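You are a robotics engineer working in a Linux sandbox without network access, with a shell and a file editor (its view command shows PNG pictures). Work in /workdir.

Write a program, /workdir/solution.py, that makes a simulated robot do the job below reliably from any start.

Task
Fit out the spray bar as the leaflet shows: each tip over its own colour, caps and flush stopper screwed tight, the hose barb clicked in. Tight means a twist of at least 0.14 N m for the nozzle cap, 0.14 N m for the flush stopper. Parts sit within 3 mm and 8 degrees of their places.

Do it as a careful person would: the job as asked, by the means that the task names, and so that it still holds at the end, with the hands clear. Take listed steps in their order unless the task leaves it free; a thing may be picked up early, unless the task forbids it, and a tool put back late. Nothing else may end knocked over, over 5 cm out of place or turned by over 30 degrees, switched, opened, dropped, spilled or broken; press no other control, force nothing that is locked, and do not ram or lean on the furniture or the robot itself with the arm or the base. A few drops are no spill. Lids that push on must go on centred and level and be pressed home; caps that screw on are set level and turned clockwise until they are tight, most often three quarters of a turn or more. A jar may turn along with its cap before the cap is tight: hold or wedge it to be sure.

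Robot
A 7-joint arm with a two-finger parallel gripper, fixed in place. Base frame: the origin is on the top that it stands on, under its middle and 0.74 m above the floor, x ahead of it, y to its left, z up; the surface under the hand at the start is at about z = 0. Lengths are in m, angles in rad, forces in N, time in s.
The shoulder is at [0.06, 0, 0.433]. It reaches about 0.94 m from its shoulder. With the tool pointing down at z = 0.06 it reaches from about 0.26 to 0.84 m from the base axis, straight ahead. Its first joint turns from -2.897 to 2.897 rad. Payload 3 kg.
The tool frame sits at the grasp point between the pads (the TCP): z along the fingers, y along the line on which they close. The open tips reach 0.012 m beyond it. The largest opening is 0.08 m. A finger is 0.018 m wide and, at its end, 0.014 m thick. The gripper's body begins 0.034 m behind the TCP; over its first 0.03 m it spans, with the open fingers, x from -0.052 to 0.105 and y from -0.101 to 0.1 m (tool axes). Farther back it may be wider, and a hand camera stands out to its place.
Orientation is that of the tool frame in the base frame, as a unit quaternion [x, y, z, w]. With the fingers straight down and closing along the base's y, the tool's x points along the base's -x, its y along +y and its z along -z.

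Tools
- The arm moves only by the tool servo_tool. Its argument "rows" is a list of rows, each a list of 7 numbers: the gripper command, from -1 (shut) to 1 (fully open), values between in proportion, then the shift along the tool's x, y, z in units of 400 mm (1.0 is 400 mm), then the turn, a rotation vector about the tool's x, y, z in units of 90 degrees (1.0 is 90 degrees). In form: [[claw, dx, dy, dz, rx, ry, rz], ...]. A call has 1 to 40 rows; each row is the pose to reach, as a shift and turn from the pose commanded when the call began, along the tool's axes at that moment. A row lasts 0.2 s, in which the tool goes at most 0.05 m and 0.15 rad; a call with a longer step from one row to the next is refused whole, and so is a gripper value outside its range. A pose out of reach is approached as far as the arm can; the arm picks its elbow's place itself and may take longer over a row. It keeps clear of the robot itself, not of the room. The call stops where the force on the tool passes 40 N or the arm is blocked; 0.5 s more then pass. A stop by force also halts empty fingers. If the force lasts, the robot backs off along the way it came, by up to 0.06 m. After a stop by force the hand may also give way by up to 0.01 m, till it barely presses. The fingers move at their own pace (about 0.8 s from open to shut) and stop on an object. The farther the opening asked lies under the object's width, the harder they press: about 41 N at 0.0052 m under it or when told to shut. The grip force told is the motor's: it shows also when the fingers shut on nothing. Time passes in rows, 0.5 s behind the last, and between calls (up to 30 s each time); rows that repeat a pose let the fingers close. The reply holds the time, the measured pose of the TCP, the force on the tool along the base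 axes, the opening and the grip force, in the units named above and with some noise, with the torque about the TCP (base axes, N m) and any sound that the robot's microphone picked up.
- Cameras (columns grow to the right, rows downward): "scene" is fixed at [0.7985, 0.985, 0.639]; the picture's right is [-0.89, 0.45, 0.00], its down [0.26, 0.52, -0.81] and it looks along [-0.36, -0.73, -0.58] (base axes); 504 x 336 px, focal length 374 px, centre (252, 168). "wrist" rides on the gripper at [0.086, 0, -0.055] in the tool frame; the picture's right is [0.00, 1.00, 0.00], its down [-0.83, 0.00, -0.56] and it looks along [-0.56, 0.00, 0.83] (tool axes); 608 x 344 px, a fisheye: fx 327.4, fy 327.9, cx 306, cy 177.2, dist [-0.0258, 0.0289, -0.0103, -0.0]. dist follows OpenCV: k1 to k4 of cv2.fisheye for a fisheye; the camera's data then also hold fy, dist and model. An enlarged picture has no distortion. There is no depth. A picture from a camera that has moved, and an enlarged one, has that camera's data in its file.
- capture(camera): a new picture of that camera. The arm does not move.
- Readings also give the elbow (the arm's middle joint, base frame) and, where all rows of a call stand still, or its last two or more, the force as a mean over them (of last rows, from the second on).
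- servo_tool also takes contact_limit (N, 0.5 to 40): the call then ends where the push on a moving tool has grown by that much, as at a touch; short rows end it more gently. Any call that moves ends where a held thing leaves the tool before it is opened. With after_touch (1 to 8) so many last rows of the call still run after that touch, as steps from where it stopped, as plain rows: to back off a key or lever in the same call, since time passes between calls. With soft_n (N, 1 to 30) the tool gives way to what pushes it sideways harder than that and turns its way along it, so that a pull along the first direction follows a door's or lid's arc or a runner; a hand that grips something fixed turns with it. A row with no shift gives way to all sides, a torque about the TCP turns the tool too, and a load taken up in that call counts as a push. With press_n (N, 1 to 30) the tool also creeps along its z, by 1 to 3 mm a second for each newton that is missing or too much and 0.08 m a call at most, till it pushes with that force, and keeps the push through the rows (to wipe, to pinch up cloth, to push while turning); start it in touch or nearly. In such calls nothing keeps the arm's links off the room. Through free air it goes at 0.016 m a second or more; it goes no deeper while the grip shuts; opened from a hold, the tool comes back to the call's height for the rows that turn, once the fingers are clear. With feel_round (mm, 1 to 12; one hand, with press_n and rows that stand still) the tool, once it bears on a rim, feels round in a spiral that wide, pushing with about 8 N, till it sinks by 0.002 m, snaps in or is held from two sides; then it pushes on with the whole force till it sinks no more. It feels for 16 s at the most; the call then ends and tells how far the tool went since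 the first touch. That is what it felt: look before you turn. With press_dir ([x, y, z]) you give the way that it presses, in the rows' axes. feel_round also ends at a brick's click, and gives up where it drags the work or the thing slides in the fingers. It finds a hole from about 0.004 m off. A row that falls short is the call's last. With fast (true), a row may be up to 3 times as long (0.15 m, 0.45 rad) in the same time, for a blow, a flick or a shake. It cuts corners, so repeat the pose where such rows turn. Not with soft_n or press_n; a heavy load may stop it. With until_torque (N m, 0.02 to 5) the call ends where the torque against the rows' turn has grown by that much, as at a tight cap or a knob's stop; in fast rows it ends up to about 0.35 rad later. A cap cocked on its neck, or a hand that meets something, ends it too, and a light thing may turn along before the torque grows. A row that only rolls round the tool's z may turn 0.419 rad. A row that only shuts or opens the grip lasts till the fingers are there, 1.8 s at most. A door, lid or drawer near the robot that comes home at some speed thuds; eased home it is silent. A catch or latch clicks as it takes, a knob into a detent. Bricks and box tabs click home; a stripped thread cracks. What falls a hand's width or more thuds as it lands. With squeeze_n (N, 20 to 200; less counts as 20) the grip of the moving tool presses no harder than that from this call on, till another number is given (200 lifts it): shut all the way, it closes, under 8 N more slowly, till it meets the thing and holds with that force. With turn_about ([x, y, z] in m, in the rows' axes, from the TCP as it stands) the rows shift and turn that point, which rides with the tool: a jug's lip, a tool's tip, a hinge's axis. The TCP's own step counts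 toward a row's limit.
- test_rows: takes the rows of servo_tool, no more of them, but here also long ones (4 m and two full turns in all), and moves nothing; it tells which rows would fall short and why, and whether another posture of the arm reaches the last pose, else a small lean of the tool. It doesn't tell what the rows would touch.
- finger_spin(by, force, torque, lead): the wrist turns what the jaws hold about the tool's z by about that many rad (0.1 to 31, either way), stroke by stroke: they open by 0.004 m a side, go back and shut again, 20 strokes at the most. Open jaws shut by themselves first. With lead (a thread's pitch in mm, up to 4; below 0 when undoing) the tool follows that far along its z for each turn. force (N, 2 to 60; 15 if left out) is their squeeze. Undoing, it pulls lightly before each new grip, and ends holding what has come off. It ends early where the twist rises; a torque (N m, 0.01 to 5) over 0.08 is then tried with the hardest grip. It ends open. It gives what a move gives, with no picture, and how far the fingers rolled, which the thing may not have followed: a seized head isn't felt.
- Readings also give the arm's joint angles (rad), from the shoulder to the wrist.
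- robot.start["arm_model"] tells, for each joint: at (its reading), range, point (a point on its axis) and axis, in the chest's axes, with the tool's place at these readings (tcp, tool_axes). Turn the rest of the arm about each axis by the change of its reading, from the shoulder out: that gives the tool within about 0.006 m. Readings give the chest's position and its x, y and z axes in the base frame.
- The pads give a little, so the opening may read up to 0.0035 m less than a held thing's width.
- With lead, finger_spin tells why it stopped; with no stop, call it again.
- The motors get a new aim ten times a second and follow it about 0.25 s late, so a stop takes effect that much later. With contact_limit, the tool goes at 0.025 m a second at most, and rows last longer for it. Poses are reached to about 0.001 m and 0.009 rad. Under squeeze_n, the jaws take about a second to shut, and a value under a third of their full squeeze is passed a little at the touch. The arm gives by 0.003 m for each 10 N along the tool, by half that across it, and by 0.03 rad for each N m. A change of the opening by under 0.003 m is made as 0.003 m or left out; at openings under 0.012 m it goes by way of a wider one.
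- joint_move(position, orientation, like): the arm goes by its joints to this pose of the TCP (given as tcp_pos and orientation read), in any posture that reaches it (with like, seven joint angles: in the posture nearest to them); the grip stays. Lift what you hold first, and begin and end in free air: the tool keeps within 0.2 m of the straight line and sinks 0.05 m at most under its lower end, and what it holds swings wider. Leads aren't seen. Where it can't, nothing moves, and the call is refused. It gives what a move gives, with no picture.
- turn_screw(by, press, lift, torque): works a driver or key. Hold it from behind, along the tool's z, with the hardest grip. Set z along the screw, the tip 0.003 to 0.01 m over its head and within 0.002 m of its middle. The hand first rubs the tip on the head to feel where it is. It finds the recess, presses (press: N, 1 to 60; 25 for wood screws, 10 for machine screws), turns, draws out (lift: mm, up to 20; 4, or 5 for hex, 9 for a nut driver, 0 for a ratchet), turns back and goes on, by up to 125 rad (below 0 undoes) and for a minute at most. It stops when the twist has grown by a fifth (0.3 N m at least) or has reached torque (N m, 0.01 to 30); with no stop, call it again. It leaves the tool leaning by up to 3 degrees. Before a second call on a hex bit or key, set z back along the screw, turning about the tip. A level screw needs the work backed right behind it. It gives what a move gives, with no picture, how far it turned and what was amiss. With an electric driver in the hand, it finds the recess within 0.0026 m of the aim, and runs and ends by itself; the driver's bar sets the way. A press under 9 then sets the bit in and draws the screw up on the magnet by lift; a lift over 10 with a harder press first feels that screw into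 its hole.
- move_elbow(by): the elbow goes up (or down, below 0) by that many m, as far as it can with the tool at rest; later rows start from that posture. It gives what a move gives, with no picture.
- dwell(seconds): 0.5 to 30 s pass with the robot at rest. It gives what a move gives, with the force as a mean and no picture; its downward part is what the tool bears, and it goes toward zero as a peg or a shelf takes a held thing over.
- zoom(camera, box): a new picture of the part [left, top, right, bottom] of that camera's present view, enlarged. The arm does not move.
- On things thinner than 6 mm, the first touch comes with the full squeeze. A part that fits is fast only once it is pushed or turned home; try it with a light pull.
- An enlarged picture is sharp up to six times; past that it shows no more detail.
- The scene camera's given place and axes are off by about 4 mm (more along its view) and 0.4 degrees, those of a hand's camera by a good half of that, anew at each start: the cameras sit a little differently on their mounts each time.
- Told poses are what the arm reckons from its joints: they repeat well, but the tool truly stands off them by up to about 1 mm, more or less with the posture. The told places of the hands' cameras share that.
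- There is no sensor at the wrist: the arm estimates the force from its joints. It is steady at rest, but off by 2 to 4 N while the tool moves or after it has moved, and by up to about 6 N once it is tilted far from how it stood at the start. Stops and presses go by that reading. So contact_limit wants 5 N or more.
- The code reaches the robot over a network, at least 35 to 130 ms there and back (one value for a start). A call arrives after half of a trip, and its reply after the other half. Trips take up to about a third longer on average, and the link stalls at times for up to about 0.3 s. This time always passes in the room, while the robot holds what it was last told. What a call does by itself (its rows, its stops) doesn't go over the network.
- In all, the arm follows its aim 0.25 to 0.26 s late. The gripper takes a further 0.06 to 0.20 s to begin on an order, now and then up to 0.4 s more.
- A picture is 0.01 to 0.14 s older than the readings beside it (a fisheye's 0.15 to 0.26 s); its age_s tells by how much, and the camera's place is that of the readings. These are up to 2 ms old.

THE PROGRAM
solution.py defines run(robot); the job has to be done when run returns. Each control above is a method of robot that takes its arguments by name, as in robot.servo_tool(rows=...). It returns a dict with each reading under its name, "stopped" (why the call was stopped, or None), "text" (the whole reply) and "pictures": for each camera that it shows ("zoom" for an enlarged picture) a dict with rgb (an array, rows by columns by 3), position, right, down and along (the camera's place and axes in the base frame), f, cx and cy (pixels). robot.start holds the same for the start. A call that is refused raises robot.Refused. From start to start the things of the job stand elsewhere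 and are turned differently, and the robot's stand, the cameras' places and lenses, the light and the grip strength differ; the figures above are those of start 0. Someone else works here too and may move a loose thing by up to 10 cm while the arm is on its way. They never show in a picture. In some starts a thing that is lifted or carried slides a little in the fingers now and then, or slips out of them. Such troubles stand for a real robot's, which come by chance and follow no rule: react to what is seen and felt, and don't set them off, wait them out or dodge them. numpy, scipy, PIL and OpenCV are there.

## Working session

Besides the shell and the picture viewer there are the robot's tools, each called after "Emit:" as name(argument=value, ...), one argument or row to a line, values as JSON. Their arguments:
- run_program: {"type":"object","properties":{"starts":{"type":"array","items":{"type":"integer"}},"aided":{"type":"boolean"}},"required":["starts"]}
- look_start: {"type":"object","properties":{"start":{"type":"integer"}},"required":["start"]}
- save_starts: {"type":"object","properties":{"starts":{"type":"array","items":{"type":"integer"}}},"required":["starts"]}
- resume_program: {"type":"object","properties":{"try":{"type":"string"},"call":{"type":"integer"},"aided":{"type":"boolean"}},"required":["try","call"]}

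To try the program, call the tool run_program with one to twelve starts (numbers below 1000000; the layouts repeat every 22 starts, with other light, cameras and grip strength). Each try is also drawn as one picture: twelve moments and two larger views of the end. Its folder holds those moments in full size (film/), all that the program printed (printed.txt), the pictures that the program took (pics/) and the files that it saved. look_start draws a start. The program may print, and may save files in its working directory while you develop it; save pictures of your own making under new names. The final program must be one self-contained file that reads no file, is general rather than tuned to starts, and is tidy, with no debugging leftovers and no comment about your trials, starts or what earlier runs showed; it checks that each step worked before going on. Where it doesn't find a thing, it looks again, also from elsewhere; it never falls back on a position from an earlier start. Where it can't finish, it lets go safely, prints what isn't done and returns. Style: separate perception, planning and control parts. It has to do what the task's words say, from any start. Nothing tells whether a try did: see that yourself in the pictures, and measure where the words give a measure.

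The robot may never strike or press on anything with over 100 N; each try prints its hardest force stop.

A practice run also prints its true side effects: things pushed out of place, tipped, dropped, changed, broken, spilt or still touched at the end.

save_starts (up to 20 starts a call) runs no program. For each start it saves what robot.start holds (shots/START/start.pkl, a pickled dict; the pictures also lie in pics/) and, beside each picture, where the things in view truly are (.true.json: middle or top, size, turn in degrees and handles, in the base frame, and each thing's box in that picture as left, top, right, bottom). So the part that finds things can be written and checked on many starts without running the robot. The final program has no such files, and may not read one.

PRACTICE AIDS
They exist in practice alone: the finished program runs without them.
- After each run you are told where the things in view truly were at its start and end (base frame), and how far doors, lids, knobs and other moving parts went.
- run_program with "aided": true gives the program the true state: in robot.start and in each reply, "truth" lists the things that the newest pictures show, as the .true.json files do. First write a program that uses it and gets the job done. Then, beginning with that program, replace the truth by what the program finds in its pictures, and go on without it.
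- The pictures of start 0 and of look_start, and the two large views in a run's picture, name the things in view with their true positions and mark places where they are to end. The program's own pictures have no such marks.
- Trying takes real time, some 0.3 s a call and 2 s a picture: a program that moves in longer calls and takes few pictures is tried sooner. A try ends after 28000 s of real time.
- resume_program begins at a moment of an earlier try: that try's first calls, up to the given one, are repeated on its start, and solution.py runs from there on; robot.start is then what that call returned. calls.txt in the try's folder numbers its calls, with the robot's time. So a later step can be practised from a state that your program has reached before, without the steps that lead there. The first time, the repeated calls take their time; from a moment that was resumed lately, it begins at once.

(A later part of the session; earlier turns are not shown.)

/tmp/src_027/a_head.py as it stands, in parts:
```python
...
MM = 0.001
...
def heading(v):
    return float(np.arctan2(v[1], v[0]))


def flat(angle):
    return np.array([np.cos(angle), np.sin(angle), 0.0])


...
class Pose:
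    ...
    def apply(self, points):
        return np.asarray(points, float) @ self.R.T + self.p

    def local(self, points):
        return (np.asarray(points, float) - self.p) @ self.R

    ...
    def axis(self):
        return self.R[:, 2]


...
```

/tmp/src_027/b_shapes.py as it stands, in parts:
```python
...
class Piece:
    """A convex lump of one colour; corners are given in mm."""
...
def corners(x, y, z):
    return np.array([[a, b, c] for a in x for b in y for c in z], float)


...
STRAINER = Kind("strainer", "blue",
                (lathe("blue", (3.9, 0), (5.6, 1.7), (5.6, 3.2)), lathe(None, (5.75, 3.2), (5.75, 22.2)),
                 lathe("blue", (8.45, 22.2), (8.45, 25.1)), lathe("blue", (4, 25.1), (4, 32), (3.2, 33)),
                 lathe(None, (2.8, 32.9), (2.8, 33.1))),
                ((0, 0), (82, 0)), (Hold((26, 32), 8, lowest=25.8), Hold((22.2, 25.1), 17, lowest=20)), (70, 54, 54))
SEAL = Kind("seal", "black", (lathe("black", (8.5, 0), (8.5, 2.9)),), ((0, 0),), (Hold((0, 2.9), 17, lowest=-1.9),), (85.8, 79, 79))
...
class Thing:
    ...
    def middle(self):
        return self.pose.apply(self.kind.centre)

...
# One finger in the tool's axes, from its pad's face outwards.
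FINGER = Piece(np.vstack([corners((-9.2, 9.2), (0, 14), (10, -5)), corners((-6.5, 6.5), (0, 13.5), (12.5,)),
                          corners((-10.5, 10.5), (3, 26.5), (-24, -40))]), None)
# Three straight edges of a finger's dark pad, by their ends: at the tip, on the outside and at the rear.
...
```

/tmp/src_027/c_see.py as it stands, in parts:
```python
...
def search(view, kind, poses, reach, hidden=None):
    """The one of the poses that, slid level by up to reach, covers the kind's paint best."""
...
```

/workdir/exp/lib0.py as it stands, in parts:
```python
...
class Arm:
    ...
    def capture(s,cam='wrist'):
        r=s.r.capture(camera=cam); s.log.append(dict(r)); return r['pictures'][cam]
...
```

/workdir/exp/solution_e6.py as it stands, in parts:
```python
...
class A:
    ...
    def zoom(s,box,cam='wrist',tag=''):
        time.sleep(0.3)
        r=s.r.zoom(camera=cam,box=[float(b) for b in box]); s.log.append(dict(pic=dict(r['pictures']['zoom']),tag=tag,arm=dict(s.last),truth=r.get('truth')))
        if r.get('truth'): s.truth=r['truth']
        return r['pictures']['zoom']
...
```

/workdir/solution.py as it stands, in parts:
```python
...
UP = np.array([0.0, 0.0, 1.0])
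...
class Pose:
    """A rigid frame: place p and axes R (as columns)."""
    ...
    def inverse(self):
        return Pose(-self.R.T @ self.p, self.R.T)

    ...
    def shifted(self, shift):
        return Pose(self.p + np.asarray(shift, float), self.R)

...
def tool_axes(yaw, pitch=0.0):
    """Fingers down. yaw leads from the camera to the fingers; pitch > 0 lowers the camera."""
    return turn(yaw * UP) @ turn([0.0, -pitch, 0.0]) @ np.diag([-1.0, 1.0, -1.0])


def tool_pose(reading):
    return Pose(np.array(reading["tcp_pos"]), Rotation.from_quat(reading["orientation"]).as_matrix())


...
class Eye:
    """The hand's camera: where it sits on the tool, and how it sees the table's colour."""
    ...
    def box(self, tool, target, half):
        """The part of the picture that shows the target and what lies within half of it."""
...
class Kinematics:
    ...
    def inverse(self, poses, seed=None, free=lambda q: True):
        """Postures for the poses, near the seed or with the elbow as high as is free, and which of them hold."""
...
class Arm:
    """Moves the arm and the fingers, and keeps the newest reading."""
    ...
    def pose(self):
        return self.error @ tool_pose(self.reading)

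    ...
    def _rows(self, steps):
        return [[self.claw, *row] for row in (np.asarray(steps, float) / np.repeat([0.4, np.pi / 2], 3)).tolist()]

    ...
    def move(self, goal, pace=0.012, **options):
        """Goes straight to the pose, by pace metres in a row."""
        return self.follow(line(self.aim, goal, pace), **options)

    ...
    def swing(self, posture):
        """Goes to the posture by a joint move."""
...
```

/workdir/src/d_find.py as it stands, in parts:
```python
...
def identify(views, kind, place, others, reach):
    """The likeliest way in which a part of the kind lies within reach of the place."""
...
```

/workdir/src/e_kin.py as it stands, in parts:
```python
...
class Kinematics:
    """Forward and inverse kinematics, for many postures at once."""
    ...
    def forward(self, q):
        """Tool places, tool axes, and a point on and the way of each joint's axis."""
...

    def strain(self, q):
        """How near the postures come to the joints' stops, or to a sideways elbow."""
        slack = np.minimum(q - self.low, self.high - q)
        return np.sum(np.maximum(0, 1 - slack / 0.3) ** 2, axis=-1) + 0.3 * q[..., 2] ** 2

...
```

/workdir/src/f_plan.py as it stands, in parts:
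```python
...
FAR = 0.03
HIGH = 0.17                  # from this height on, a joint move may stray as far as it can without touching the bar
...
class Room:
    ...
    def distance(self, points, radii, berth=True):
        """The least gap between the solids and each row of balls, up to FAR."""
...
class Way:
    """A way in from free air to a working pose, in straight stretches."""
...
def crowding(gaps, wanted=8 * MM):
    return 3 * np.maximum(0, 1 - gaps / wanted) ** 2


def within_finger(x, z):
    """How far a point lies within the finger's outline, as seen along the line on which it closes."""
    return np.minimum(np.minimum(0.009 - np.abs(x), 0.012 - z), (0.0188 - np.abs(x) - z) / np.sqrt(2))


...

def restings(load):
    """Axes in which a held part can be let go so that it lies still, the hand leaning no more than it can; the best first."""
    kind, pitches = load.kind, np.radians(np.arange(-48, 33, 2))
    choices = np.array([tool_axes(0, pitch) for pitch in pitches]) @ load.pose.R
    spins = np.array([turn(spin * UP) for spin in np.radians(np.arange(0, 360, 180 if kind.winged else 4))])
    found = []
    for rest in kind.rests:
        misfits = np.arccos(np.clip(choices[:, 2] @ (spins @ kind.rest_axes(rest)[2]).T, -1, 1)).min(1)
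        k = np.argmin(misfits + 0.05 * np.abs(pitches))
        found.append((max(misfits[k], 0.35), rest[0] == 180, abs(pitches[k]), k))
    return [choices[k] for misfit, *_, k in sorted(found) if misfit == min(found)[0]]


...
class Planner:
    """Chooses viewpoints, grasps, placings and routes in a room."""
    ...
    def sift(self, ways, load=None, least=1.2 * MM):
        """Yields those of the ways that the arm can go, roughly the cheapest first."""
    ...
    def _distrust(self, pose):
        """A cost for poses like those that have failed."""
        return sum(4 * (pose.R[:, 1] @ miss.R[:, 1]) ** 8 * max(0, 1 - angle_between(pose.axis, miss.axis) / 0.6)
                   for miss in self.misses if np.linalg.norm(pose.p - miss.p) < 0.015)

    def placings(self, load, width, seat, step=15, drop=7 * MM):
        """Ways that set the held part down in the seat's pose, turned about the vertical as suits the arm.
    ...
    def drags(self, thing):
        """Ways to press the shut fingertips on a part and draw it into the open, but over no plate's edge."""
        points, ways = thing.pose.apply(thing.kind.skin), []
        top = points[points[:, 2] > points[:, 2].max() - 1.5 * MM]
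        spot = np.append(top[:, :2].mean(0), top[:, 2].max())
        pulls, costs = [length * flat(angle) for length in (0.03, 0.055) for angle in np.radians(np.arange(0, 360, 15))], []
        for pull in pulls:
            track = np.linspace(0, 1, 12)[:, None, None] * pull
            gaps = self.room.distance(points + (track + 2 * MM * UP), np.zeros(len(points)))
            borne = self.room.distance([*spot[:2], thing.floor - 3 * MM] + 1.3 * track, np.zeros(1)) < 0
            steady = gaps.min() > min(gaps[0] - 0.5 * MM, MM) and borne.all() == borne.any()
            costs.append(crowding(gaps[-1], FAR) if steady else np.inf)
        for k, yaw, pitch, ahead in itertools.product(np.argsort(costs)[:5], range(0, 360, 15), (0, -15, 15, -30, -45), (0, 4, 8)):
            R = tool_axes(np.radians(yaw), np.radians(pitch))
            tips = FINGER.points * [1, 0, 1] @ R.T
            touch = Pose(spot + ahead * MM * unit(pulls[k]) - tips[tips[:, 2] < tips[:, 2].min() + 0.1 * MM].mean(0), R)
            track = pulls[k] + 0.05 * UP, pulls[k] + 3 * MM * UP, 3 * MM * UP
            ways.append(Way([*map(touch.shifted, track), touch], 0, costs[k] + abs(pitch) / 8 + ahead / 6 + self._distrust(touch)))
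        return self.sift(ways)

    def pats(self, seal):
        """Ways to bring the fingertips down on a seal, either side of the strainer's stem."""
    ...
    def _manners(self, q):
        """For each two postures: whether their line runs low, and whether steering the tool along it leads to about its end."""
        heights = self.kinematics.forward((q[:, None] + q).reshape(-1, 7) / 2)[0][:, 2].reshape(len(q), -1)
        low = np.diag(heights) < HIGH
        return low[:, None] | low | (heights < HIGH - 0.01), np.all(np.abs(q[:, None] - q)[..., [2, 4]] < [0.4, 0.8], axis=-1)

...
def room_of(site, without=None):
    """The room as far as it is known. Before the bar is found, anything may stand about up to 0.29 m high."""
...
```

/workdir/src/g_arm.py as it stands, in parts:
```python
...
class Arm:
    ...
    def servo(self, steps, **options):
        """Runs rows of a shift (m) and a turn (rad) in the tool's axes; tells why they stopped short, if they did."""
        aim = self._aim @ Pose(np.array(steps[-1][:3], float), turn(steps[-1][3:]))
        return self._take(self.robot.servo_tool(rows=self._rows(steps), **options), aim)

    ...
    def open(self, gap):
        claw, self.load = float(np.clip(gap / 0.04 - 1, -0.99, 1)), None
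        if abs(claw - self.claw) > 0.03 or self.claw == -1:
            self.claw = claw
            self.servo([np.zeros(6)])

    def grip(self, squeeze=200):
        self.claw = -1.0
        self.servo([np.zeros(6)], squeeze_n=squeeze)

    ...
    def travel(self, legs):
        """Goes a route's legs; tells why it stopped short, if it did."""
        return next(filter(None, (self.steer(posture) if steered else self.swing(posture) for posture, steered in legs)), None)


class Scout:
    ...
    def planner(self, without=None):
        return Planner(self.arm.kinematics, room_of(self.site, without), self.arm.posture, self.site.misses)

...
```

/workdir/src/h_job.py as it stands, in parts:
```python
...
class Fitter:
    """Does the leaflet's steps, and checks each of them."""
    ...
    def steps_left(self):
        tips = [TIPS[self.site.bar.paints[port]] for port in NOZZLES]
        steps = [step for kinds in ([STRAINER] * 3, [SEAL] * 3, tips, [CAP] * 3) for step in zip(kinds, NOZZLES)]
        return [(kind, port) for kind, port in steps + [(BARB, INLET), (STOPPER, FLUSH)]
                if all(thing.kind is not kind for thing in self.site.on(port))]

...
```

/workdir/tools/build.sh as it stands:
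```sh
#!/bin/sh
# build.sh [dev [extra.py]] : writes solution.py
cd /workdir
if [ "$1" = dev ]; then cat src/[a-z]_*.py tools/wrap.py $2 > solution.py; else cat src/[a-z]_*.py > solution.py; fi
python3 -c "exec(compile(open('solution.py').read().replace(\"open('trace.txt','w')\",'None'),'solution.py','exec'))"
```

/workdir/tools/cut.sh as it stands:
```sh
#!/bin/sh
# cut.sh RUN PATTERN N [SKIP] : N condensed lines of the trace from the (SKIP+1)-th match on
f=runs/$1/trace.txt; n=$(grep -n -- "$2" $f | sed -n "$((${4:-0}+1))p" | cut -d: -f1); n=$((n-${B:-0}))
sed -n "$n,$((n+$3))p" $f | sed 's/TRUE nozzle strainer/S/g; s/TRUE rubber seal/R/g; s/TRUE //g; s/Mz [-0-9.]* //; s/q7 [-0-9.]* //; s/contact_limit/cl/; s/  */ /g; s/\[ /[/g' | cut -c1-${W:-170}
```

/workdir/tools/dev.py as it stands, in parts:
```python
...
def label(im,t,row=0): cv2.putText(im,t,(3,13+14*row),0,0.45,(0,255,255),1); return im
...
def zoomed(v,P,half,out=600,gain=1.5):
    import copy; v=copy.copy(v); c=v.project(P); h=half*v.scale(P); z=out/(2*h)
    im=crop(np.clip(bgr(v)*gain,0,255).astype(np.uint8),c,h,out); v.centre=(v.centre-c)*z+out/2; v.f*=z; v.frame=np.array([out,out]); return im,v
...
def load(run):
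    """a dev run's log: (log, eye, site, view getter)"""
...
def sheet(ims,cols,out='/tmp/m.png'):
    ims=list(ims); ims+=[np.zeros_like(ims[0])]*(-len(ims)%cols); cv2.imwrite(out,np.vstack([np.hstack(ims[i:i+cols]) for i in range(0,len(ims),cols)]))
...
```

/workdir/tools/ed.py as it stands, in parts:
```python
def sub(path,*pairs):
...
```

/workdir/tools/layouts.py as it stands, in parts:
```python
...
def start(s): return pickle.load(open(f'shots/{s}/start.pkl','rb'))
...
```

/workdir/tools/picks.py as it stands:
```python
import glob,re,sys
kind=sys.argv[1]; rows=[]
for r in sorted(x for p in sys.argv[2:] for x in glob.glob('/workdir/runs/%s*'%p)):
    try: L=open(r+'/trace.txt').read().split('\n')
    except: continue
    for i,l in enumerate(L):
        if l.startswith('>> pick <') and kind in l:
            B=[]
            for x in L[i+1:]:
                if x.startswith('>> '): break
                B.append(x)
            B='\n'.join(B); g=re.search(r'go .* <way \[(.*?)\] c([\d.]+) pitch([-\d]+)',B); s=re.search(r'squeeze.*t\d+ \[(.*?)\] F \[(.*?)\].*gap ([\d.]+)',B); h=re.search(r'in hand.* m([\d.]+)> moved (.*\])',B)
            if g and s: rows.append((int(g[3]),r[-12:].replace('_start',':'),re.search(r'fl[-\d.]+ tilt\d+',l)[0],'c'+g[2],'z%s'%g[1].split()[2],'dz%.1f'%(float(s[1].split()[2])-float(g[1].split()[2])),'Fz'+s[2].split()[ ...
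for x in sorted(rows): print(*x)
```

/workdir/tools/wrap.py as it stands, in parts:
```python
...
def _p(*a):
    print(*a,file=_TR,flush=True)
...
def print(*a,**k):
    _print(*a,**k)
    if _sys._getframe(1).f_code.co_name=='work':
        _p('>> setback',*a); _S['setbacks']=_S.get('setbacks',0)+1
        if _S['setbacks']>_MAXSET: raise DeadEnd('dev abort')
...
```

```bash
cd /workdir && export PYTHONPATH=$PYTHONPATH:. && python3 tools/picks.py strainer 025 026 027 034 | awk '{print}' | grep -v "^0 " | head -60; python3 tools/picks.py strainer 025 026 027 034 | grep -c "^0 "
```

```text
-42 025:119 fl-0.2 tilt82 c4.5 z14.3 dz1.0 Fz4.2 gap6.6 [0.7 0.4 0.2] [-0.9 0.6 1.4]
-36 027:127 fl-0.5 tilt0 c4.5 z39.3 dz0.8 Fz3.4 gap6.6 [ 0.5 -0.3 0.4] [0.6 0. 1. ]
-36 027:131 fl0.2 tilt0 c4.4 z40. dz0.7 Fz2.8 gap6.4 [-0.7 0.1 -4.9] [-0.3 -2.5 -0.6]
-24 027:129 fl-0.2 tilt0 c4.9 z39.7 dz0.4 Fz2.6 gap5.9 [ 0.5 -0. 0.4] [0.2 0.2 0. ]
-24 034:151 fl0.2 tilt0 c4.8 z40.1 dz2.5 Fz7.1 gap0.0 MISS
-24 034:151 fl0.2 tilt82 c3.5 z15.8 dz0.4 Fz-0.1 gap6.5 [ 0.1 0.3 -0.1] [-0.3 -0. 1. ]
-12 025:118 fl-0.1 tilt0 c2.8 z39.4 dz-0.3 Fz0.3 gap6.8 [0.2 0.4 0. ] [-0.9 0.2 -0.5]
-12 034:147 fl-0.4 tilt0 c2.8 z39. dz0.8 Fz0.0 gap6.5 [ 0.1 -0.1 0.1] [ 0.6 -0.1 0.3]
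-6 027:121 fl-0.4 tilt82 c5.4 z15.6 dz-0.8 Fz1.2 gap6.7 [ 0. -0.1 0. ] [-0. -0. -0.2]
6 025:116 fl-0.2 tilt82 c4.8 z16.4 dz-0.2 Fz-1.7 gap6.5 [-0.1 -0.2 -0.3] [ 0.1 -0.5 1.1]
12 025:114 fl0.1 tilt0 c2.9 z39.5 dz-1.1 Fz1.7 gap6.5 [-0.3 -0. -0.3] [ 0.3 0.1 -0. ]
12 025:120 fl-0.1 tilt82 c3.9 z16.2 dz-1.2 Fz1.4 gap6.6 [-0.3 0.2 -0.6] [-0.2 -1.2 -1.6]
12 027:122 fl5.1 tilt0 c2.8 z44.5 dz0.0 Fz2.5 gap6.6 [-0.3 0.2 -0.2] [-0.9 -0. 0.4]
12 027:125 fl-0.0 tilt0 c2.9 z39.4 dz-0.2 Fz-0.2 gap6.8 [-0.1 0.1 -0.1] [-0.3 -0. 0.1]
12 027:126 fl-0.1 tilt0 c2.8 z39.3 dz0.7 Fz2.1 gap6.2 [0.2 0. 0.1] [-0. -0.1 0. ]
12 027:128 fl0.1 tilt82 c3.5 z16.5 dz-0.4 Fz-1.3 gap6.5 [-0.1 0.2 -0.1] [-0.2 -0.1 -1.1]
14 034:151 fl0.2 tilt82 c0.8 z14.9 dz0.8 Fz3.4 gap32.1 [-0.7 -0.1 -0.8] [-0.8 -0. 0.9]
24 025:116 fl-0.3 tilt0 c3.5 z39.6 dz1.5 Fz1.6 gap6.5 [-0. 0.4 -0.4] [-1.4 0.9 1.2]
24 025:119 fl-0.2 tilt0 c4.2 z39.7 dz1.0 Fz-1.6 gap6.6 [-0.1 0. -0. ] [-0. -0.1 0. ]
24 027:123 fl-0.3 tilt0 c3.7 z39.6 dz0.7 Fz3.1 gap6.1 [-0.7 0.2 -0.2] [-0. -0.2 0. ]
24 027:129 fl-0.2 tilt0 c3.8 z39.7 dz0.0 Fz0.2 gap6.6 [-0.1 0.3 -0.1] [-0.7 0.1 0.6]
24 034:151 fl0.2 tilt0 c3.9 z40.2 dz0.3 Fz-0.1 gap0.0 MISS
60
```

```bash
cd /workdir && tools/cut.sh 034_start151 "^>> pick <strainer" 22 2 | cut -c1-200; cat > /tmp/x1.py <<'E'
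def run(robot):
    r=robot.capture(camera="wrist"); robot.start=r if 'arm_model' in r else {**robot.start,**r}
    eye=Eye(robot.start); claw=r['finger_gap']/0.04-1
    def tr(l):
        return [(t['centre'],t['tilt']) for t in l['truth'] if 'strainer' in t['name']]
    p0=tool_pose(r); print(p0.p,tr(r))
    for k,dz in enumerate((30,10,8,4,4,4)):
        d=p0.R.T@np.array([0,0,-dz*1e-3])/0.4
        l=robot.servo_tool(rows=[[claw,*(d*s),0,0,0] for s in (0.33,0.67,1,1)])
        z=robot.zoom(camera='wrist',box=eye.box(tool_pose(l),np.array([0.748,0.479,0.025]),0.03))
        print(np.round(l['tcp_pos'],4),l['wrist_force'],tr(z))
        cv2.imwrite('z%d.png'%k,z['pictures']['zoom']['rgb'][...,::-1])
    l=robot.servo_tool(rows=[[-1,0,0,0,0,0,0]]); z=robot.zoom(camera='wrist',box=eye.box(tool_pose(l),np.array([0.748,0.479,0.025]),0.03)); print(l['finger_gap'],tr(z))
    cv2.imwrite('z9.png',z['pictures']['zoom']['rgb'][...,::-1])
E
cat src/[a-z]_*.py /tmp/x1.py > solution.py; grep -n "^10[0-5] " runs/034_start151/calls.txt | cut -c1-150
```

```text
>> pick <strainer [748.6 427.7 7.8] fl0.2 tilt82 yaw-44 m0.80> chain
 #125 servo 1 t253 [746. 414. 94.8] F [-0.4, 0.3, -0.8] gap 46.0 (2.9s)
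 #126 servo 7 t255 [745.4 424.3 75.1] F [0.2, 0.4, 0.0] gap 46.0 (1.1s)
 steer dq [-0.07 -0.16 0.25 0.4 -0.22 -0.46 0.62] qoff 0.45 
 go chain -> <way [745. 424.2 14.9] c0.8 pitch14 yaw46 n2 gap46> (4.2s)
 #128 view 36 S [0.748, 0.429, 0.008] tilt82 yaw-124.0 z[-0.006, 0.022]
 fit [<view 36>] <strainer [749.8 428.7 8. ] fl0.3 tilt83 yaw-44 m0.93> moved [1.2 1. 0.1]
 #129 servo 21 {'cl': 7} t261 [746.5 425.5 15.7] F [-0.9, 1.6, 0.7] gap 46.0 (2.5s)
 feel_along [[746.3 425.2 75. ] [746.3 425.2 15. ]] -> 0.0000 (2.5s)
 #130 servo 1 {'squeeze_n': 200} t262 [746.5 425.7 15.7] F [-1.4, 0.7, 3.4] gap 32.1 (1.6s)
 #131 servo 6 t264 [746.5 425. 74.7] F [-0.9, 0.6, 0.4] gap 32.1 (1.9s)
 #132 view 37 S [0.748, 0.428, 0.067] tilt85 yaw-128.0 z[0.054, 0.081]
 in hand <strainer [750.3 428.3 67.9] fl60.1 tilt84 yaw-45 m0.93> moved [-0.7 -0.1 -0.8] [-0.8 -0. 0.9] (0.0s)
>> lay_down [399.9 165.7 54.2]
 #133 servo 2 t268 [746.3 424.8 114. ] F [-1.0, 0.5, -0.8] gap 32.1 (2.9s)
 steer dq [0.02 -0.11 -0.01 0.09 -0.01 0.02 -0.01] qoff 0.01 
 #134 servo 18 t273 [442.2 425.3 61. ] F [0.5, 0.0, 0.3] gap 32.1 (4.0s)
 steer dq [0.04 -0.46 0.37 0.99 -0.51 -0.37 -1.08] qoff 0.15 
 go generator -> <way [442.3 423. 15.5] c0.2 pitch2 yaw135 n2 gap40> (9.7s)
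 #136 servo 18 {'cl': 7} t277 [441.9 423.5 15.5] F [-0.4, 0.0, 2.0] gap 32.1 (4.0s)
 feel_along [[442.3 423. 60.5] [442.3 423. 15. ]] -> 0.0000 (4.0s)
 #137 servo 1 t278 [441.8 423.5 15.4] F [-0.3, 0.0, 0.0] gap 40.1 (1.3s)
 #138 servo 5 t280 [441.9 422.8 60.5] F [-0.3, 1.1, -0.6] gap 40.1 (1.0s)
100:100 205.0 s servo_tool
101:101 205.1 s test_rows
102:102 205.5 s zoom
103:103 210.4 s servo_tool
104:104 211.7 s servo_tool
105:105 212.7 s servo_tool
```

Emit:
resume_program(
  try="034_start151",
  call=103,
  aided=true,
)

```text
start 151: the program crashed; ended at 210 s after 1 calls; force stops 0; side effects: none; picture: runs/036_start151/film.png
truly, at the start (base frame, m): nozzle strainer middle [0.718, 0.271, 0.017], turned -101.0 degrees; rubber seal middle [0.647, 0.442, 0.017], turned -135.0 degrees; green nozzle tip middle [0.217, -0.166, 0.008], turned 75.0 degrees; nozzle strainer middle [0.409, 0.217, 0.017], turned -16.0 degrees; rubber seal middle [0.612, 0.407, 0.017], turned -135.0 degrees; purple nozzle tip middle [0.137, -0.232, 0.008], turned 40.0 degrees; nozzle strainer middle [0.748, 0.479, 0.017], turned -137.0 degrees; rubber seal middle [0.576, 0.371, 0.017], turned -135.0 degrees; yellow nozzle tip middle [0.402, -0.015, 0.008], turned 127.0 degrees; nozzle cap middle [0.253, 0.147, 0.01], turned 106.0 degrees; nozzle cap middle [0.299, 0.194, 0.01], turned -145.0 degrees; nozzle cap middle [0.361, 0.062, 0.01], turned -70.0 degrees; hose barb middle [0.339, -0.062, 0.009], turned -82.0 degrees; flush stopper middle [0.425, 0.126, 0.008], turned -97.0 degrees; leaflet middle [0.675, -0.035, 0.133], turned -129.0 degrees; orange nozzle tip middle [0.214, -0.091, 0.019], turned -135.0 degrees
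truly, at the end (base frame, m): rubber seal middle [0.647, 0.442, 0.017], turned -135.0 degrees; nozzle strainer middle [0.748, 0.479, 0.017], turned -137.0 degrees; nozzle cap middle [0.299, 0.194, 0.01], turned -145.0 degrees; hose clip carton middle [1.061, 0.219, 0.04], turned -131.0 degrees
Traceback (most recent call last):
  File "solution.py", line 2121, in run
    eye=Eye(robot.start); claw=r['finger_gap']/0.04-1
                               ~^^^^^^^^^^^^^^
KeyError: 'finger_gap'
```

```bash
cd /workdir && cat > /tmp/x1.py <<'E'
def run(robot):
    r={**robot.start,'pictures':robot.capture(camera="wrist")['pictures']}
    eye=Eye(r); claw=r['finger_gap']/0.04-1
    def tr(l):
        return [(t['centre'],t['tilt']) for t in l['truth'] if 'strainer' in t['name']]
    l=r
    for k,gap in enumerate((19.7,14,9,4)):
        if k: l=robot.servo_tool(rows=[[gap/40-1,0,0,0,0,0,0]])
        time.sleep(0.4)
        z=robot.zoom(camera='wrist',box=eye.box(tool_pose(l),np.array([0.748,0.479,0.025]),0.025))
        print(np.round(l['tcp_pos'],4),l['wrist_force'],l['finger_gap'],tr(z))
        cv2.imwrite('z%d.png'%k,z['pictures']['zoom']['rgb'][...,::-1])
E
cat src/[a-z]_*.py /tmp/x1.py > solution.py
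```

```text
(no output)
```

Emit:
resume_program(
  try="034_start151",
  call=103,
  aided=true,
)

```text
start 151: the program ran to its end; ended at 216 s after 8 calls; force stops 0; side effects: none; picture: runs/037_start151/film.png
truly, at the start (base frame, m): nozzle strainer middle [0.718, 0.271, 0.017], turned -101.0 degrees; rubber seal middle [0.647, 0.442, 0.017], turned -135.0 degrees; green nozzle tip middle [0.217, -0.166, 0.008], turned 75.0 degrees; nozzle strainer middle [0.409, 0.217, 0.017], turned -16.0 degrees; rubber seal middle [0.612, 0.407, 0.017], turned -135.0 degrees; purple nozzle tip middle [0.137, -0.232, 0.008], turned 40.0 degrees; nozzle strainer middle [0.748, 0.479, 0.017], turned -137.0 degrees; rubber seal middle [0.576, 0.371, 0.017], turned -135.0 degrees; yellow nozzle tip middle [0.402, -0.015, 0.008], turned 127.0 degrees; nozzle cap middle [0.253, 0.147, 0.01], turned 106.0 degrees; nozzle cap middle [0.299, 0.194, 0.01], turned -145.0 degrees; nozzle cap middle [0.361, 0.062, 0.01], turned -70.0 degrees; hose barb middle [0.339, -0.062, 0.009], turned -82.0 degrees; flush stopper middle [0.425, 0.126, 0.008], turned -97.0 degrees; leaflet middle [0.675, -0.035, 0.133], turned -129.0 degrees; orange nozzle tip middle [0.214, -0.091, 0.019], turned -135.0 degrees
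truly, at the end (base frame, m): rubber seal middle [0.647, 0.442, 0.017], turned -135.0 degrees; nozzle strainer middle [0.76, 0.493, 0.008], turned -99.0 degrees; nozzle cap middle [0.299, 0.194, 0.01], turned -145.0 degrees; hose clip carton middle [1.061, 0.219, 0.04], turned -131.0 degrees
[0.7498 0.48   0.0401] [0.2, 1.4, -0.4] 0.0197 [([0.748, 0.479, 0.017], 0)]
[0.7498 0.4804 0.0408] [-0.2, 1.1, 1.2] 0.0139 [([0.75, 0.483, 0.017], 13)]
[0.7498 0.4801 0.0402] [-0.6, 0.4, 0.2] 0.008 [([0.76, 0.493, 0.008], 82)]
[0.7498 0.4803 0.0403] [-0.7, 0.4, 0.3] 0.0038 [([0.76, 0.493, 0.008], 82)]
```

```bash
cd /workdir && export PYTHONPATH=$PYTHONPATH:. && python3 -c "
import cv2,numpy as np
ims=[cv2.imread('runs/037_start151/z%d.png'%k) for k in range(2)]
print(ims[0].shape)
cv2.imwrite('/tmp/m.png',np.hstack([cv2.resize(np.clip(i*1.4,0,255).astype(np.uint8),(700,700)) for i in ims]))"
```

```text
(608, 608, 3)
```

View /tmp/m.png

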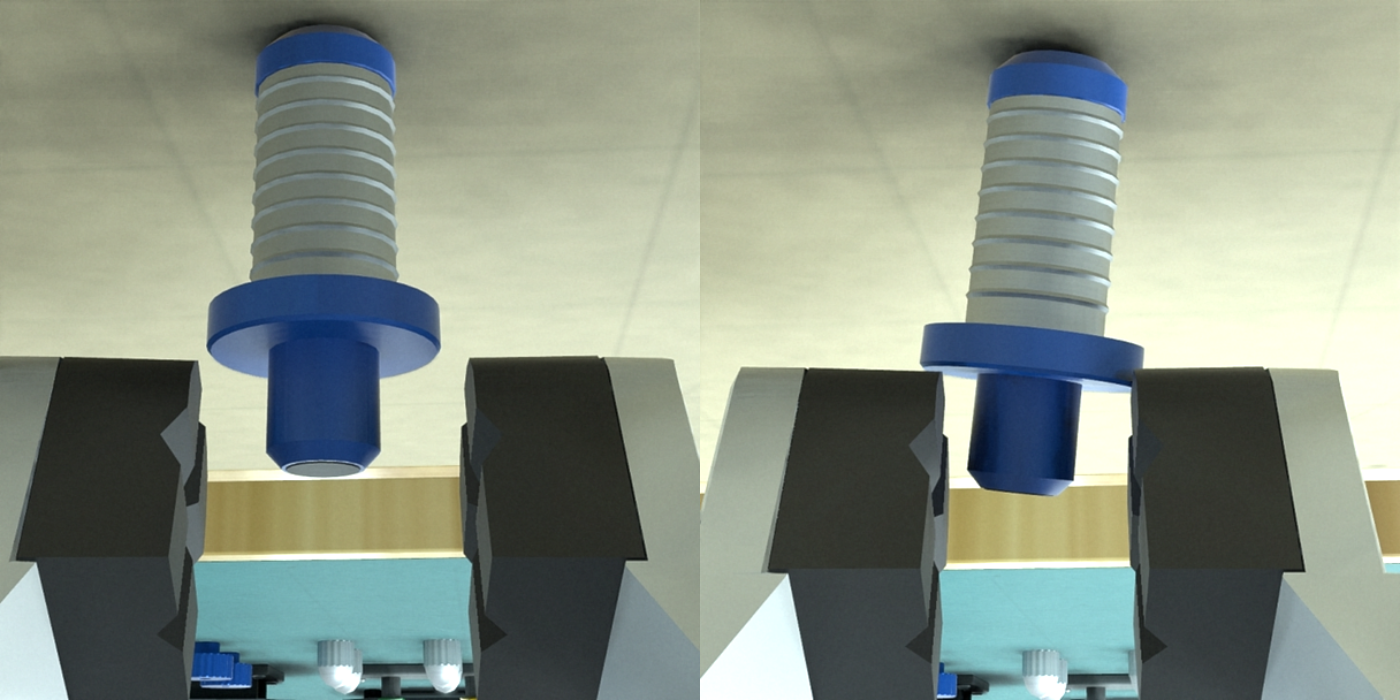

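```bash
cd /workdir && cat > /tmp/x1.py <<'E'
def run(robot):
    arm=Arm(robot); arm.claw=arm.gap/0.04-1
    arm.move(arm.pose.shifted(0.1*UP),0.03)
    for pitch in (0,12,24,-12,-24,-42,0):
        R=tool_axes(np.radians(200),np.radians(pitch))
        P=Pose(np.array([0.45,0.42,0.05]),R)
        q,ok=arm.kinematics.inverse([P.shifted(0.1*UP)],arm.posture) if pitch else arm.kinematics.inverse([P.shifted(0.1*UP)])
        if pitch==0: arm.move(arm.pose.shifted((0.15-arm.pose.p[2])*UP),0.03); arm.swing(q[0])
        arm.move(P,0.03); P=P.shifted(-0.031*UP); arm.move(P)
        f0=robot.dwell(seconds=0.5)['wrist_force'][2]; out=[]
        for k in range(14):
            P=P.shifted(-0.001*UP); arm.reading=robot.servo_tool(rows=arm._rows([[*(R.T@(-0.001*UP)),0,0,0]]*3))
            out.append((round(arm.reading['tcp_pos'][2]*1000,1),round(arm.reading['wrist_force'][2]-f0,1)))
            if out[-1][1]>11: break
        print(pitch,out)
        arm._aim=tool_pose(arm.reading); arm.move(arm.pose.shifted(0.03*UP))
E
cat src/[a-z]_*.py /tmp/x1.py > solution.py
```

```text
(no output)
```

Emit:
resume_program(
  try="034_start151",
  call=103,
  aided=true,
)

```text
start 151: the program ran to its end; ended at 329 s after 95 calls; force stops 0; side effects: none; picture: runs/038_start151/film.png
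truly, at the start (base frame, m): nozzle strainer middle [0.718, 0.271, 0.017], turned -101.0 degrees; rubber seal middle [0.647, 0.442, 0.017], turned -135.0 degrees; green nozzle tip middle [0.217, -0.166, 0.008], turned 75.0 degrees; nozzle strainer middle [0.409, 0.217, 0.017], turned -16.0 degrees; rubber seal middle [0.612, 0.407, 0.017], turned -135.0 degrees; purple nozzle tip middle [0.137, -0.232, 0.008], turned 40.0 degrees; nozzle strainer middle [0.748, 0.479, 0.017], turned -137.0 degrees; rubber seal middle [0.576, 0.371, 0.017], turned -135.0 degrees; yellow nozzle tip middle [0.402, -0.015, 0.008], turned 127.0 degrees; nozzle cap middle [0.253, 0.147, 0.01], turned 106.0 degrees; nozzle cap middle [0.299, 0.194, 0.01], turned -145.0 degrees; nozzle cap middle [0.361, 0.062, 0.01], turned -70.0 degrees; hose barb middle [0.339, -0.062, 0.009], turned -82.0 degrees; flush stopper middle [0.425, 0.126, 0.008], turned -97.0 degrees; leaflet middle [0.675, -0.035, 0.133], turned -129.0 degrees; orange nozzle tip middle [0.214, -0.091, 0.019], turned -135.0 degrees
truly, at the end (base frame, m): nozzle strainer middle [0.409, 0.217, 0.017], turned -16.0 degrees; nozzle strainer middle [0.748, 0.479, 0.017], turned -137.0 degrees; rubber seal middle [0.576, 0.371, 0.017], turned -135.0 degrees; nozzle cap middle [0.253, 0.147, 0.01], turned 106.0 degrees; nozzle cap middle [0.299, 0.194, 0.01], turned -145.0 degrees
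0 [(17.7, -0.1), (16.5, 0.1), (15.6, -0.3), (14.4, 0.1), (13.6, -0.1), (13.6, 2.4), (13.6, 2.5), (13.6, 5.1), (13.5, 7.6), (13.5, 10.1), (13.5, 12.7)]
12 [(18.9, 0.4), (17.8, 0.4), (16.7, 0.6), (15.4, 0.2), (15.0, 2.0), (14.9, 6.1), (14.9, 8.8), (14.9, 11.5)]
24 [(18.1, -0.2), (16.7, -0.4), (16.4, 0.6), (16.4, 2.7), (16.4, 5.6), (16.4, 8.4), (16.4, 11.3)]
-12 [(18.2, -0.3), (17.1, -0.5), (16.3, -0.2), (15.2, 0.0), (15.1, 2.4), (15.1, 4.8), (15.0, 7.3), (15.0, 9.7), (15.0, 11.9)]
-24 [(18.8, 0.0), (18.0, -0.4), (17.0, -0.5), (16.3, 0.4), (16.2, 4.7), (16.2, 4.7), (16.2, 7.0), (16.2, 9.5), (16.2, 11.8)]
-42 [(17.2, 0.4), (16.5, 1.1), (16.4, 3.0), (16.4, 5.2), (16.4, 7.6), (16.4, 10.0), (16.4, 12.3)]
0 [(17.7, 0.2), (16.7, 0.2), (15.7, -0.3), (14.8, 0.1), (13.8, -0.2), (13.5, 1.8), (13.5, 5.3), (13.5, 5.2), (13.5, 7.7), (13.5, 10.2), (13.5, 12.7)]
```

```bash
cd /workdir && export PYTHONPATH=$PYTHONPATH:. && python3 - <<'E'
from tools.ed import sub
sub('b_shapes.py','''FINGER = Piece(np.vstack([corners((-9.2, 9.2), (0, 14), (10, -5)), corners((-6.5, 6.5), (0, 13.5), (12.5,)),
                          corners((-10.5, 10.5), (3, 26.5), (-24, -40))]), None)''','''FINGER = Piece(np.vstack([corners((-9.2, 9.2), (0, 14), (12.5, -5)), corners((-10.5, 10.5), (3, 26.5), (-24, -40))]), None)''',
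'lowest=25.8','lowest=26.4')
sub('f_plan.py','''np.minimum(np.minimum(0.009 - np.abs(x), 0.012 - z), (0.0188 - np.abs(x) - z) / np.sqrt(2))''','''np.minimum(0.009 - np.abs(x), 0.012 - z)''')
E
cat > tools/slips.py <<'E'
import glob,re,sys
for r in sorted(x for p in sys.argv[1:] for x in glob.glob('/workdir/runs/%s*'%p)):
    try: L=open(r+'/trace.txt').read().split('\n')
    except: continue
    held=None; kind=''; prev=None
    for i,l in enumerate(L):
        if l.startswith('>> pick'): kind=re.search(r'<(.*?) \[',l)[1]; at=re.search(r'\[(.*?)\]',l)[1]
        if l.startswith('>> '): phase=l.split()[1]
        m=re.search(r'#(\d+) (servo|joint).* t(\d+) \[(.*?)\].*gap ([\d.]+)',l)
        if not m: continue
        g=float(m[5])
        if 'squeeze' in l: held=g if g>1 else None; t0=int(m[3]); k=0
        elif held:
            k+=1
            if g<1: print(r[-12:],kind,'from',at,'|',phase,'#'+m[1],m[2],'k',k,'dt',int(m[3])-t0,'between',prev,'and',m[4]); held=None
            elif g>held+3: held=None
        prev=m[4]
E
python3 tools/slips.py 02 034 | sed 's/  */ /g'
```

```text
/023_start91 cap from 388.2 -137.6 10.1 | put #240 joint k 2 dt 5 between 387.1 -137.8 79.2 and 445. 125.9 132.7
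024_start105 hose barb from 476.8 412.6 8.7 | put #134 joint k 3 dt 6 between 475.6 414.2 193.1 and 474.3 421.1 184.6
025_start112 seal from 770.4 -194.1 16.9 | pick #155 servo k 2 dt 3 between 770.6 -194.4 86.8 and 770.1 -194.1 86.8
027_start128 strainer from 627.4 -19.9 16.7 | put #97 joint k 2 dt 4 between 627.3 -20.1 98.4 and 612.4 -146.2 123.1
034_start147 flush stopper from 357.8 257.8 8.4 | pick #526 servo k 1 dt 1 between 360.2 266.2 15.4 and 359.6 266. 64.2
```

```bash
cd /workdir && export PYTHONPATH=$PYTHONPATH:. && grep -n "^>> drag\|^>> setback\|examine <" runs/034_start151/trace.txt | tail -14 | cut -c1-220; cat > /tmp/t.py <<'E'
exec(open('tools/dev.py').read())
G,eye,site,V=load('034_start151'); n=len(G['views'])-1; v=V(n)
t=[t for t in site.loose if t.kind is STRAINER]; print(n,[(x.middle,site.bar.pose.local(x.middle),x.pose.axis@site.bar.pose.R) for x in t])
for x in site.loose: print(x.kind.name,site.bar.pose.local(x.middle)*1000)
ims=[label(zoomed(V(k),np.array([0.427,0.22,0.01]),0.06,500)[0],str(k)) for k in (n-2,n-1,n)]; sheet(ims,3)
E
python3 /tmp/t.py
```

```text
341:   examine <strainer [407.2 217.6  17.8] fl1.3 tilt0 yaw2 m0.69> -> <strainer [409.8 216.6  16.7] fl0.2 tilt0 yaw7 m0.71> (14.3s)
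359:>> setback strainer, third nozzle: the fingers missed it
400:   examine <strainer [409.8 216.6  16.7] fl0.2 tilt0 yaw7 m0.71> -> <strainer [427.4 220.5   7.8] fl0.2 tilt82 yaw3 m0.76> (11.4s)
401:>> drag <strainer [427.4 220.5   7.8] fl0.2 tilt82 yaw3 m0.76> generator
405:>> setback strainer, third nozzle: no free way leads there
450:   examine <strainer [427.4 220.5   7.8] fl0.2 tilt82 yaw3 m0.76> -> <strainer [427.3 220.3   7.8] fl0.2 tilt82 yaw3 m0.74> (19.4s)
451:>> drag <strainer [427.3 220.3   7.8] fl0.2 tilt82 yaw3 m0.74> generator
455:>> setback strainer, third nozzle: no free way leads there
502:   examine <strainer [427.3 220.3   7.8] fl0.2 tilt82 yaw3 m0.74> -> <strainer [427.3 220.7   7.8] fl0.2 tilt82 yaw3 m0.74> (21.7s)
503:>> drag <strainer [427.3 220.7   7.8] fl0.2 tilt82 yaw3 m0.74> generator
507:>> setback strainer, third nozzle: no free way leads there
554:   examine <strainer [427.3 220.7   7.8] fl0.2 tilt82 yaw3 m0.74> -> <strainer [426.5 220.8   7.8] fl0.2 tilt82 yaw3 m0.66> (20.7s)
555:>> drag <strainer [426.5 220.8   7.8] fl0.2 tilt82 yaw3 m0.66> generator
559:>> setback strainer, third nozzle: no free way leads there
73 []
yellow tip [-126.2432 -130.6193    8.2183]
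purple tip [-466.0733  -95.4279    9.6021]
green tip [-363.7908 -105.8624    9.6231]
orange tip [-313.0919  -50.0389    9.1618]
cap [-100.7416  -47.7534   10.6427]
cap [-117.2197   89.1593   11.4868]
hose barb [-203.3825 -119.2185    7.976 ]
seal [267.2099  21.1757  12.678 ]
seal [318.4035  21.2114  13.7812]
seal [369.137   21.2901  14.5288]
cap [-48.9381  90.1242  12.5683]
flush stopper [-10.3679 -47.2014   8.7359]
```

View /tmp/m.png

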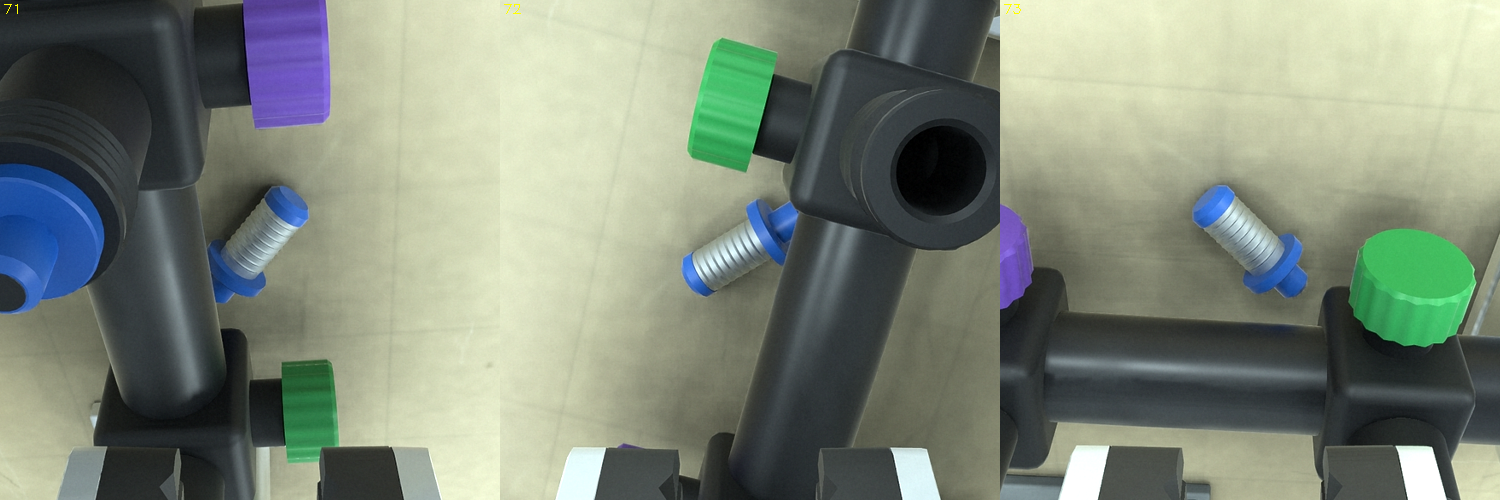

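```bash
cd /workdir && export PYTHONPATH=$PYTHONPATH:. && cat tools/ed.py && python3 - <<'E'
from tools.ed import sub
sub('f_plan.py','''def restings(load):''','''def pressing_poses(thing):
    """Tool poses in which the shut fingertips bear on a crest of the part, with a cost."""
    points = thing.pose.apply(thing.kind.skin)
    near = cKDTree(points[:, :2]).query_ball_point(points[:, :2], 3 * MM)
    crests, spots = points[points[:, 2] > np.array([points[k, 2].max() for k in near]) - 0.5 * MM], []
    for crest in crests[np.argsort(-crests[:, 2])]:
        if all(np.linalg.norm((crest - spot)[:2]) > 6 * MM for spot in spots):
            spots.append(crest)
    for yaw, pitch in itertools.product(range(0, 360, 15), (0, -15, 15, -30, 30, -45)):
        R = tool_axes(np.radians(yaw), np.radians(pitch))
        for spot, x, y in itertools.product(spots, (9 * np.sign(pitch),) if pitch else (0, -6, 6), (0, -8, 8)):
            pose = Pose(spot - R @ [x * MM, y * MM, FINGER.points[:, 2].max()], R)
            local = pose.local(points)
            if np.all((within_finger(local[:, 0], local[:, 2]) < 0.5 * MM) | (np.abs(local[:, 1]) > 0.015)):
                yield pose, abs(pitch) / 10 + (abs(y) + abs(x) * (not pitch)) / 8 + 60 * np.linalg.norm((spot - thing.middle)[:2])


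def restings(load):''',
('''        """Ways to press the shut fingertips on a part and draw it into the open, but over no plate's edge."""''','''        return self.sift(ways)

    def pats'''),'''        """Ways to press the shut fingertips on a part and draw it into the open, if they can over no plate's edge."""
        points = thing.pose.apply(thing.kind.skin)
        pulls, costs = [length * flat(angle) for length in (0.03, 0.055) for angle in np.radians(np.arange(0, 360, 15))], []
        for pull in pulls:
            track = np.linspace(0, 1, 12)[:, None, None] * pull
            gaps = self.room.distance(points + (track + 2 * MM * UP), np.zeros(len(points)))
            borne = self.room.distance([*thing.middle[:2], thing.floor - 3 * MM] + 1.3 * track, np.zeros(1)) < 0
            costs.append(crowding(gaps[-1], FAR) + 2 * max(0, min(gaps[0], MM) - gaps.min()) / MM + 8 * (borne.all() != borne.any()))
        ways = []
        for (touch, cost), k in itertools.product(pressing_poses(thing), np.argsort(costs)[:5]):
            track = pulls[k] + 0.05 * UP, pulls[k] + 3 * MM * UP, 3 * MM * UP
            ways.append(Way([*map(touch.shifted, track), touch], 0, cost + costs[k] + self._distrust(touch)))
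        return self.sift(ways)

    def pats''')
E
grep -n "def pats" -B3 -A2 src/f_plan.py; cat > /tmp/t.py <<'E'
exec(open('tools/dev.py').read())
G,eye,site,V=load('034_start151'); n=len(G['views'])-1; vs=[V(n-1),V(n)]
t=identify(vs,STRAINER,np.array([0.427,0.22,0]),site.fixtures,0.012); print(t.middle,t.match)
pl=Planner(Kinematics(G['start']),room_of(site),G['views'][n]['q'],[])
t0=time.time()
for w in itertools.islice(pl.drags(t),6):
    R=w.poses[-1].R; print(np.round(site.bar.pose.local(w.poses[-1].p)*1000),'c%.1f pitch %.0f yaw %.0f'%(w.cost,-np.degrees(np.arcsin(R[2,0])),np.degrees(heading(np.cross(R[:,1],UP)@site.bar.pose.R))),'pull',np.round((w.poses[1].p-w.poses[2].p)@site.bar.pose.R*1000),'%.1fs'%(time.time()-t0))
E
python3 /tmp/t.py
```

```text
def sub(path,*pairs):
    path='/workdir/src/'+path if '/' not in path else path; s=open(path).read()
    for a,b in zip(pairs[::2],pairs[1::2]):
        if isinstance(a,tuple):
            i=s.index(a[0]); j=s.index(a[1],i+1) if a[1] else len(s); s=s[:i]+b+s[j:]
        else:
            assert s.count(a)==1,(s.count(a),a); s=s.replace(a,b)
    open(path,'w').write(s)
332-            ways.append(Way([*map(touch.shifted, track), touch], 0, cost + costs[k] + self._distrust(touch)))
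333-        return self.sift(ways)
334-
335:    def pats        return self.sift(ways)
336-
337:    def pats(self, seal):
338-        """Ways to bring the fingertips down on a seal, either side of the strainer's stem."""
339-        top = seal.pose.p + (2 * SEAL.centre[2] + FINGER.points[:, 2].max() + 1.5 * MM) * UPTraceback (most recent call last):
  File "/tmp/t.py", line 1, in <module>
    exec(open('tools/dev.py').read())
    ~~~~^^^^^^^^^^^^^^^^^^^^^^^^^^^^^
  File "<string>", line 3, in <module>
  File "src/f_plan.py", line 335
    def pats        return self.sift(ways)
                    ^^^^^^
SyntaxError: expected '('
```

```bash
cd /workdir && export PYTHONPATH=$PYTHONPATH:. && sed -i '335,336d' src/f_plan.py && sed -n 330,338p src/f_plan.py | cut -c1-100 && python3 /tmp/t.py
```

```text
        for (touch, cost), k in itertools.product(pressing_poses(thing), np.argsort(costs)[:5]):
            track = pulls[k] + 0.05 * UP, pulls[k] + 3 * MM * UP, 3 * MM * UP
            ways.append(Way([*map(touch.shifted, track), touch], 0, cost + costs[k] + self._distrust
        return self.sift(ways)

    def pats(self, seal):
        """Ways to bring the fingertips down on a seal, either side of the strainer's stem."""
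        top = seal.pose.p + (2 * SEAL.centre[2] + FINGER.points[:, 2].max() + 1.5 * MM) * UP
        poses = [Pose(top, tool_axes(yaw)) for yaw in np.radians(np.arange(0, 360, 22.5))]
[0.4265 0.2211 0.0089] 0.744997667698309
[43. 36. 25.] c3.9 pitch -0 yaw 0 pull [-0. 55.  0.] 3.7s
[43. 36. 25.] c4.3 pitch -0 yaw -180 pull [-0. 55.  0.] 3.8s
[49. 26. 28.] c4.5 pitch -30 yaw 90 pull [-14.  53.   0.] 3.8s
[49. 26. 28.] c4.6 pitch 30 yaw -90 pull [-14.  53.   0.] 3.8s
[41. 26. 28.] c5.5 pitch -30 yaw 90 pull [-14.  53.   0.] 3.8s
[41. 26. 28.] c5.6 pitch 30 yaw -90 pull [-14.  53.   0.] 3.8s
```

```bash
cd /workdir && export PYTHONPATH=$PYTHONPATH:. && python3 - <<'E'
from tools.ed import sub
sub('e_kin.py','''    def strain(self, q):''','''    def idle_motion(self, q):
        """For each posture, the way in which the joints can move while the tool stays still."""
        tool, _, points, axes = self.forward(q)
        return np.linalg.svd(np.concatenate([np.cross(axes, tool[:, None] - points), axes], 2))[0][:, :, -1]

    def strain(self, q):''')
sub('f_plan.py','''        return low[:, None] | low | (heights < HIGH - 0.01), np.all(np.abs(q[:, None] - q)[..., [2, 4]] < [0.4, 0.8], axis=-1)''',
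'''        idle = np.abs(np.sum((q[:, None] - q) * self.kinematics.idle_motion(q), axis=-1))
        return low[:, None] | low | (heights < HIGH - 0.01), np.maximum(idle, idle.T) < 0.35''')
E
cat > /tmp/stress.py <<'E'

# ======================= development only: forced drops
_MAXSET=30
_pick0=Fitter.pick; _dropped=set(); _RNG=None
def _pick(self,thing,grasps):
    global _RNG
    if _RNG is None: _RNG=np.random.default_rng(int(abs(self.arm.robot.start['tcp_pos'][0])*1e6))
    _pick0(self,thing,grasps)
    kind,port=self.steps_left()[0]
    if (kind,port) in _dropped: return
    _dropped.add((kind,port))
    if _RNG.random()>0.45: return
    seat=self.site.seat(kind,port); arm=self.arm
    way=next(self.scout.planner().placings(arm.load,arm.gap,seat),None)
    route=way and self.scout.planner().route(way.posture,arm.gap,arm.load)
    if not route: return
    qs=[arm.posture]+[q for q,_ in route]; L=np.cumsum([0]+[np.abs(b-a).max()+0.3 for a,b in zip(qs,qs[1:])]); s=_RNG.random()*L[-1]
    k=min(np.searchsorted(L,s)-1,len(route)-1); k=max(k,0); f=(s-L[k])/(L[k+1]-L[k])
    arm.travel(route[:k]+[(qs[k]+f*(qs[k+1]-qs[k]),route[k][1])])
    load=arm.load; _p('>> DROP',kind.name,np.round(arm.pose.p*1000),'bar frame',np.round(self.site.bar.pose.local(arm.pose.p)*1000)); _print('DROP',kind.name)
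    arm.open(arm.gap+8*MM); arm.servo([np.zeros(6)]*3); arm.grip(); arm.load=load
Fitter.pick=_pick
E
tools/build.sh dev /tmp/stress.py && cp /tmp/stress.py tools/stress.py
```

```text
(no output)
```

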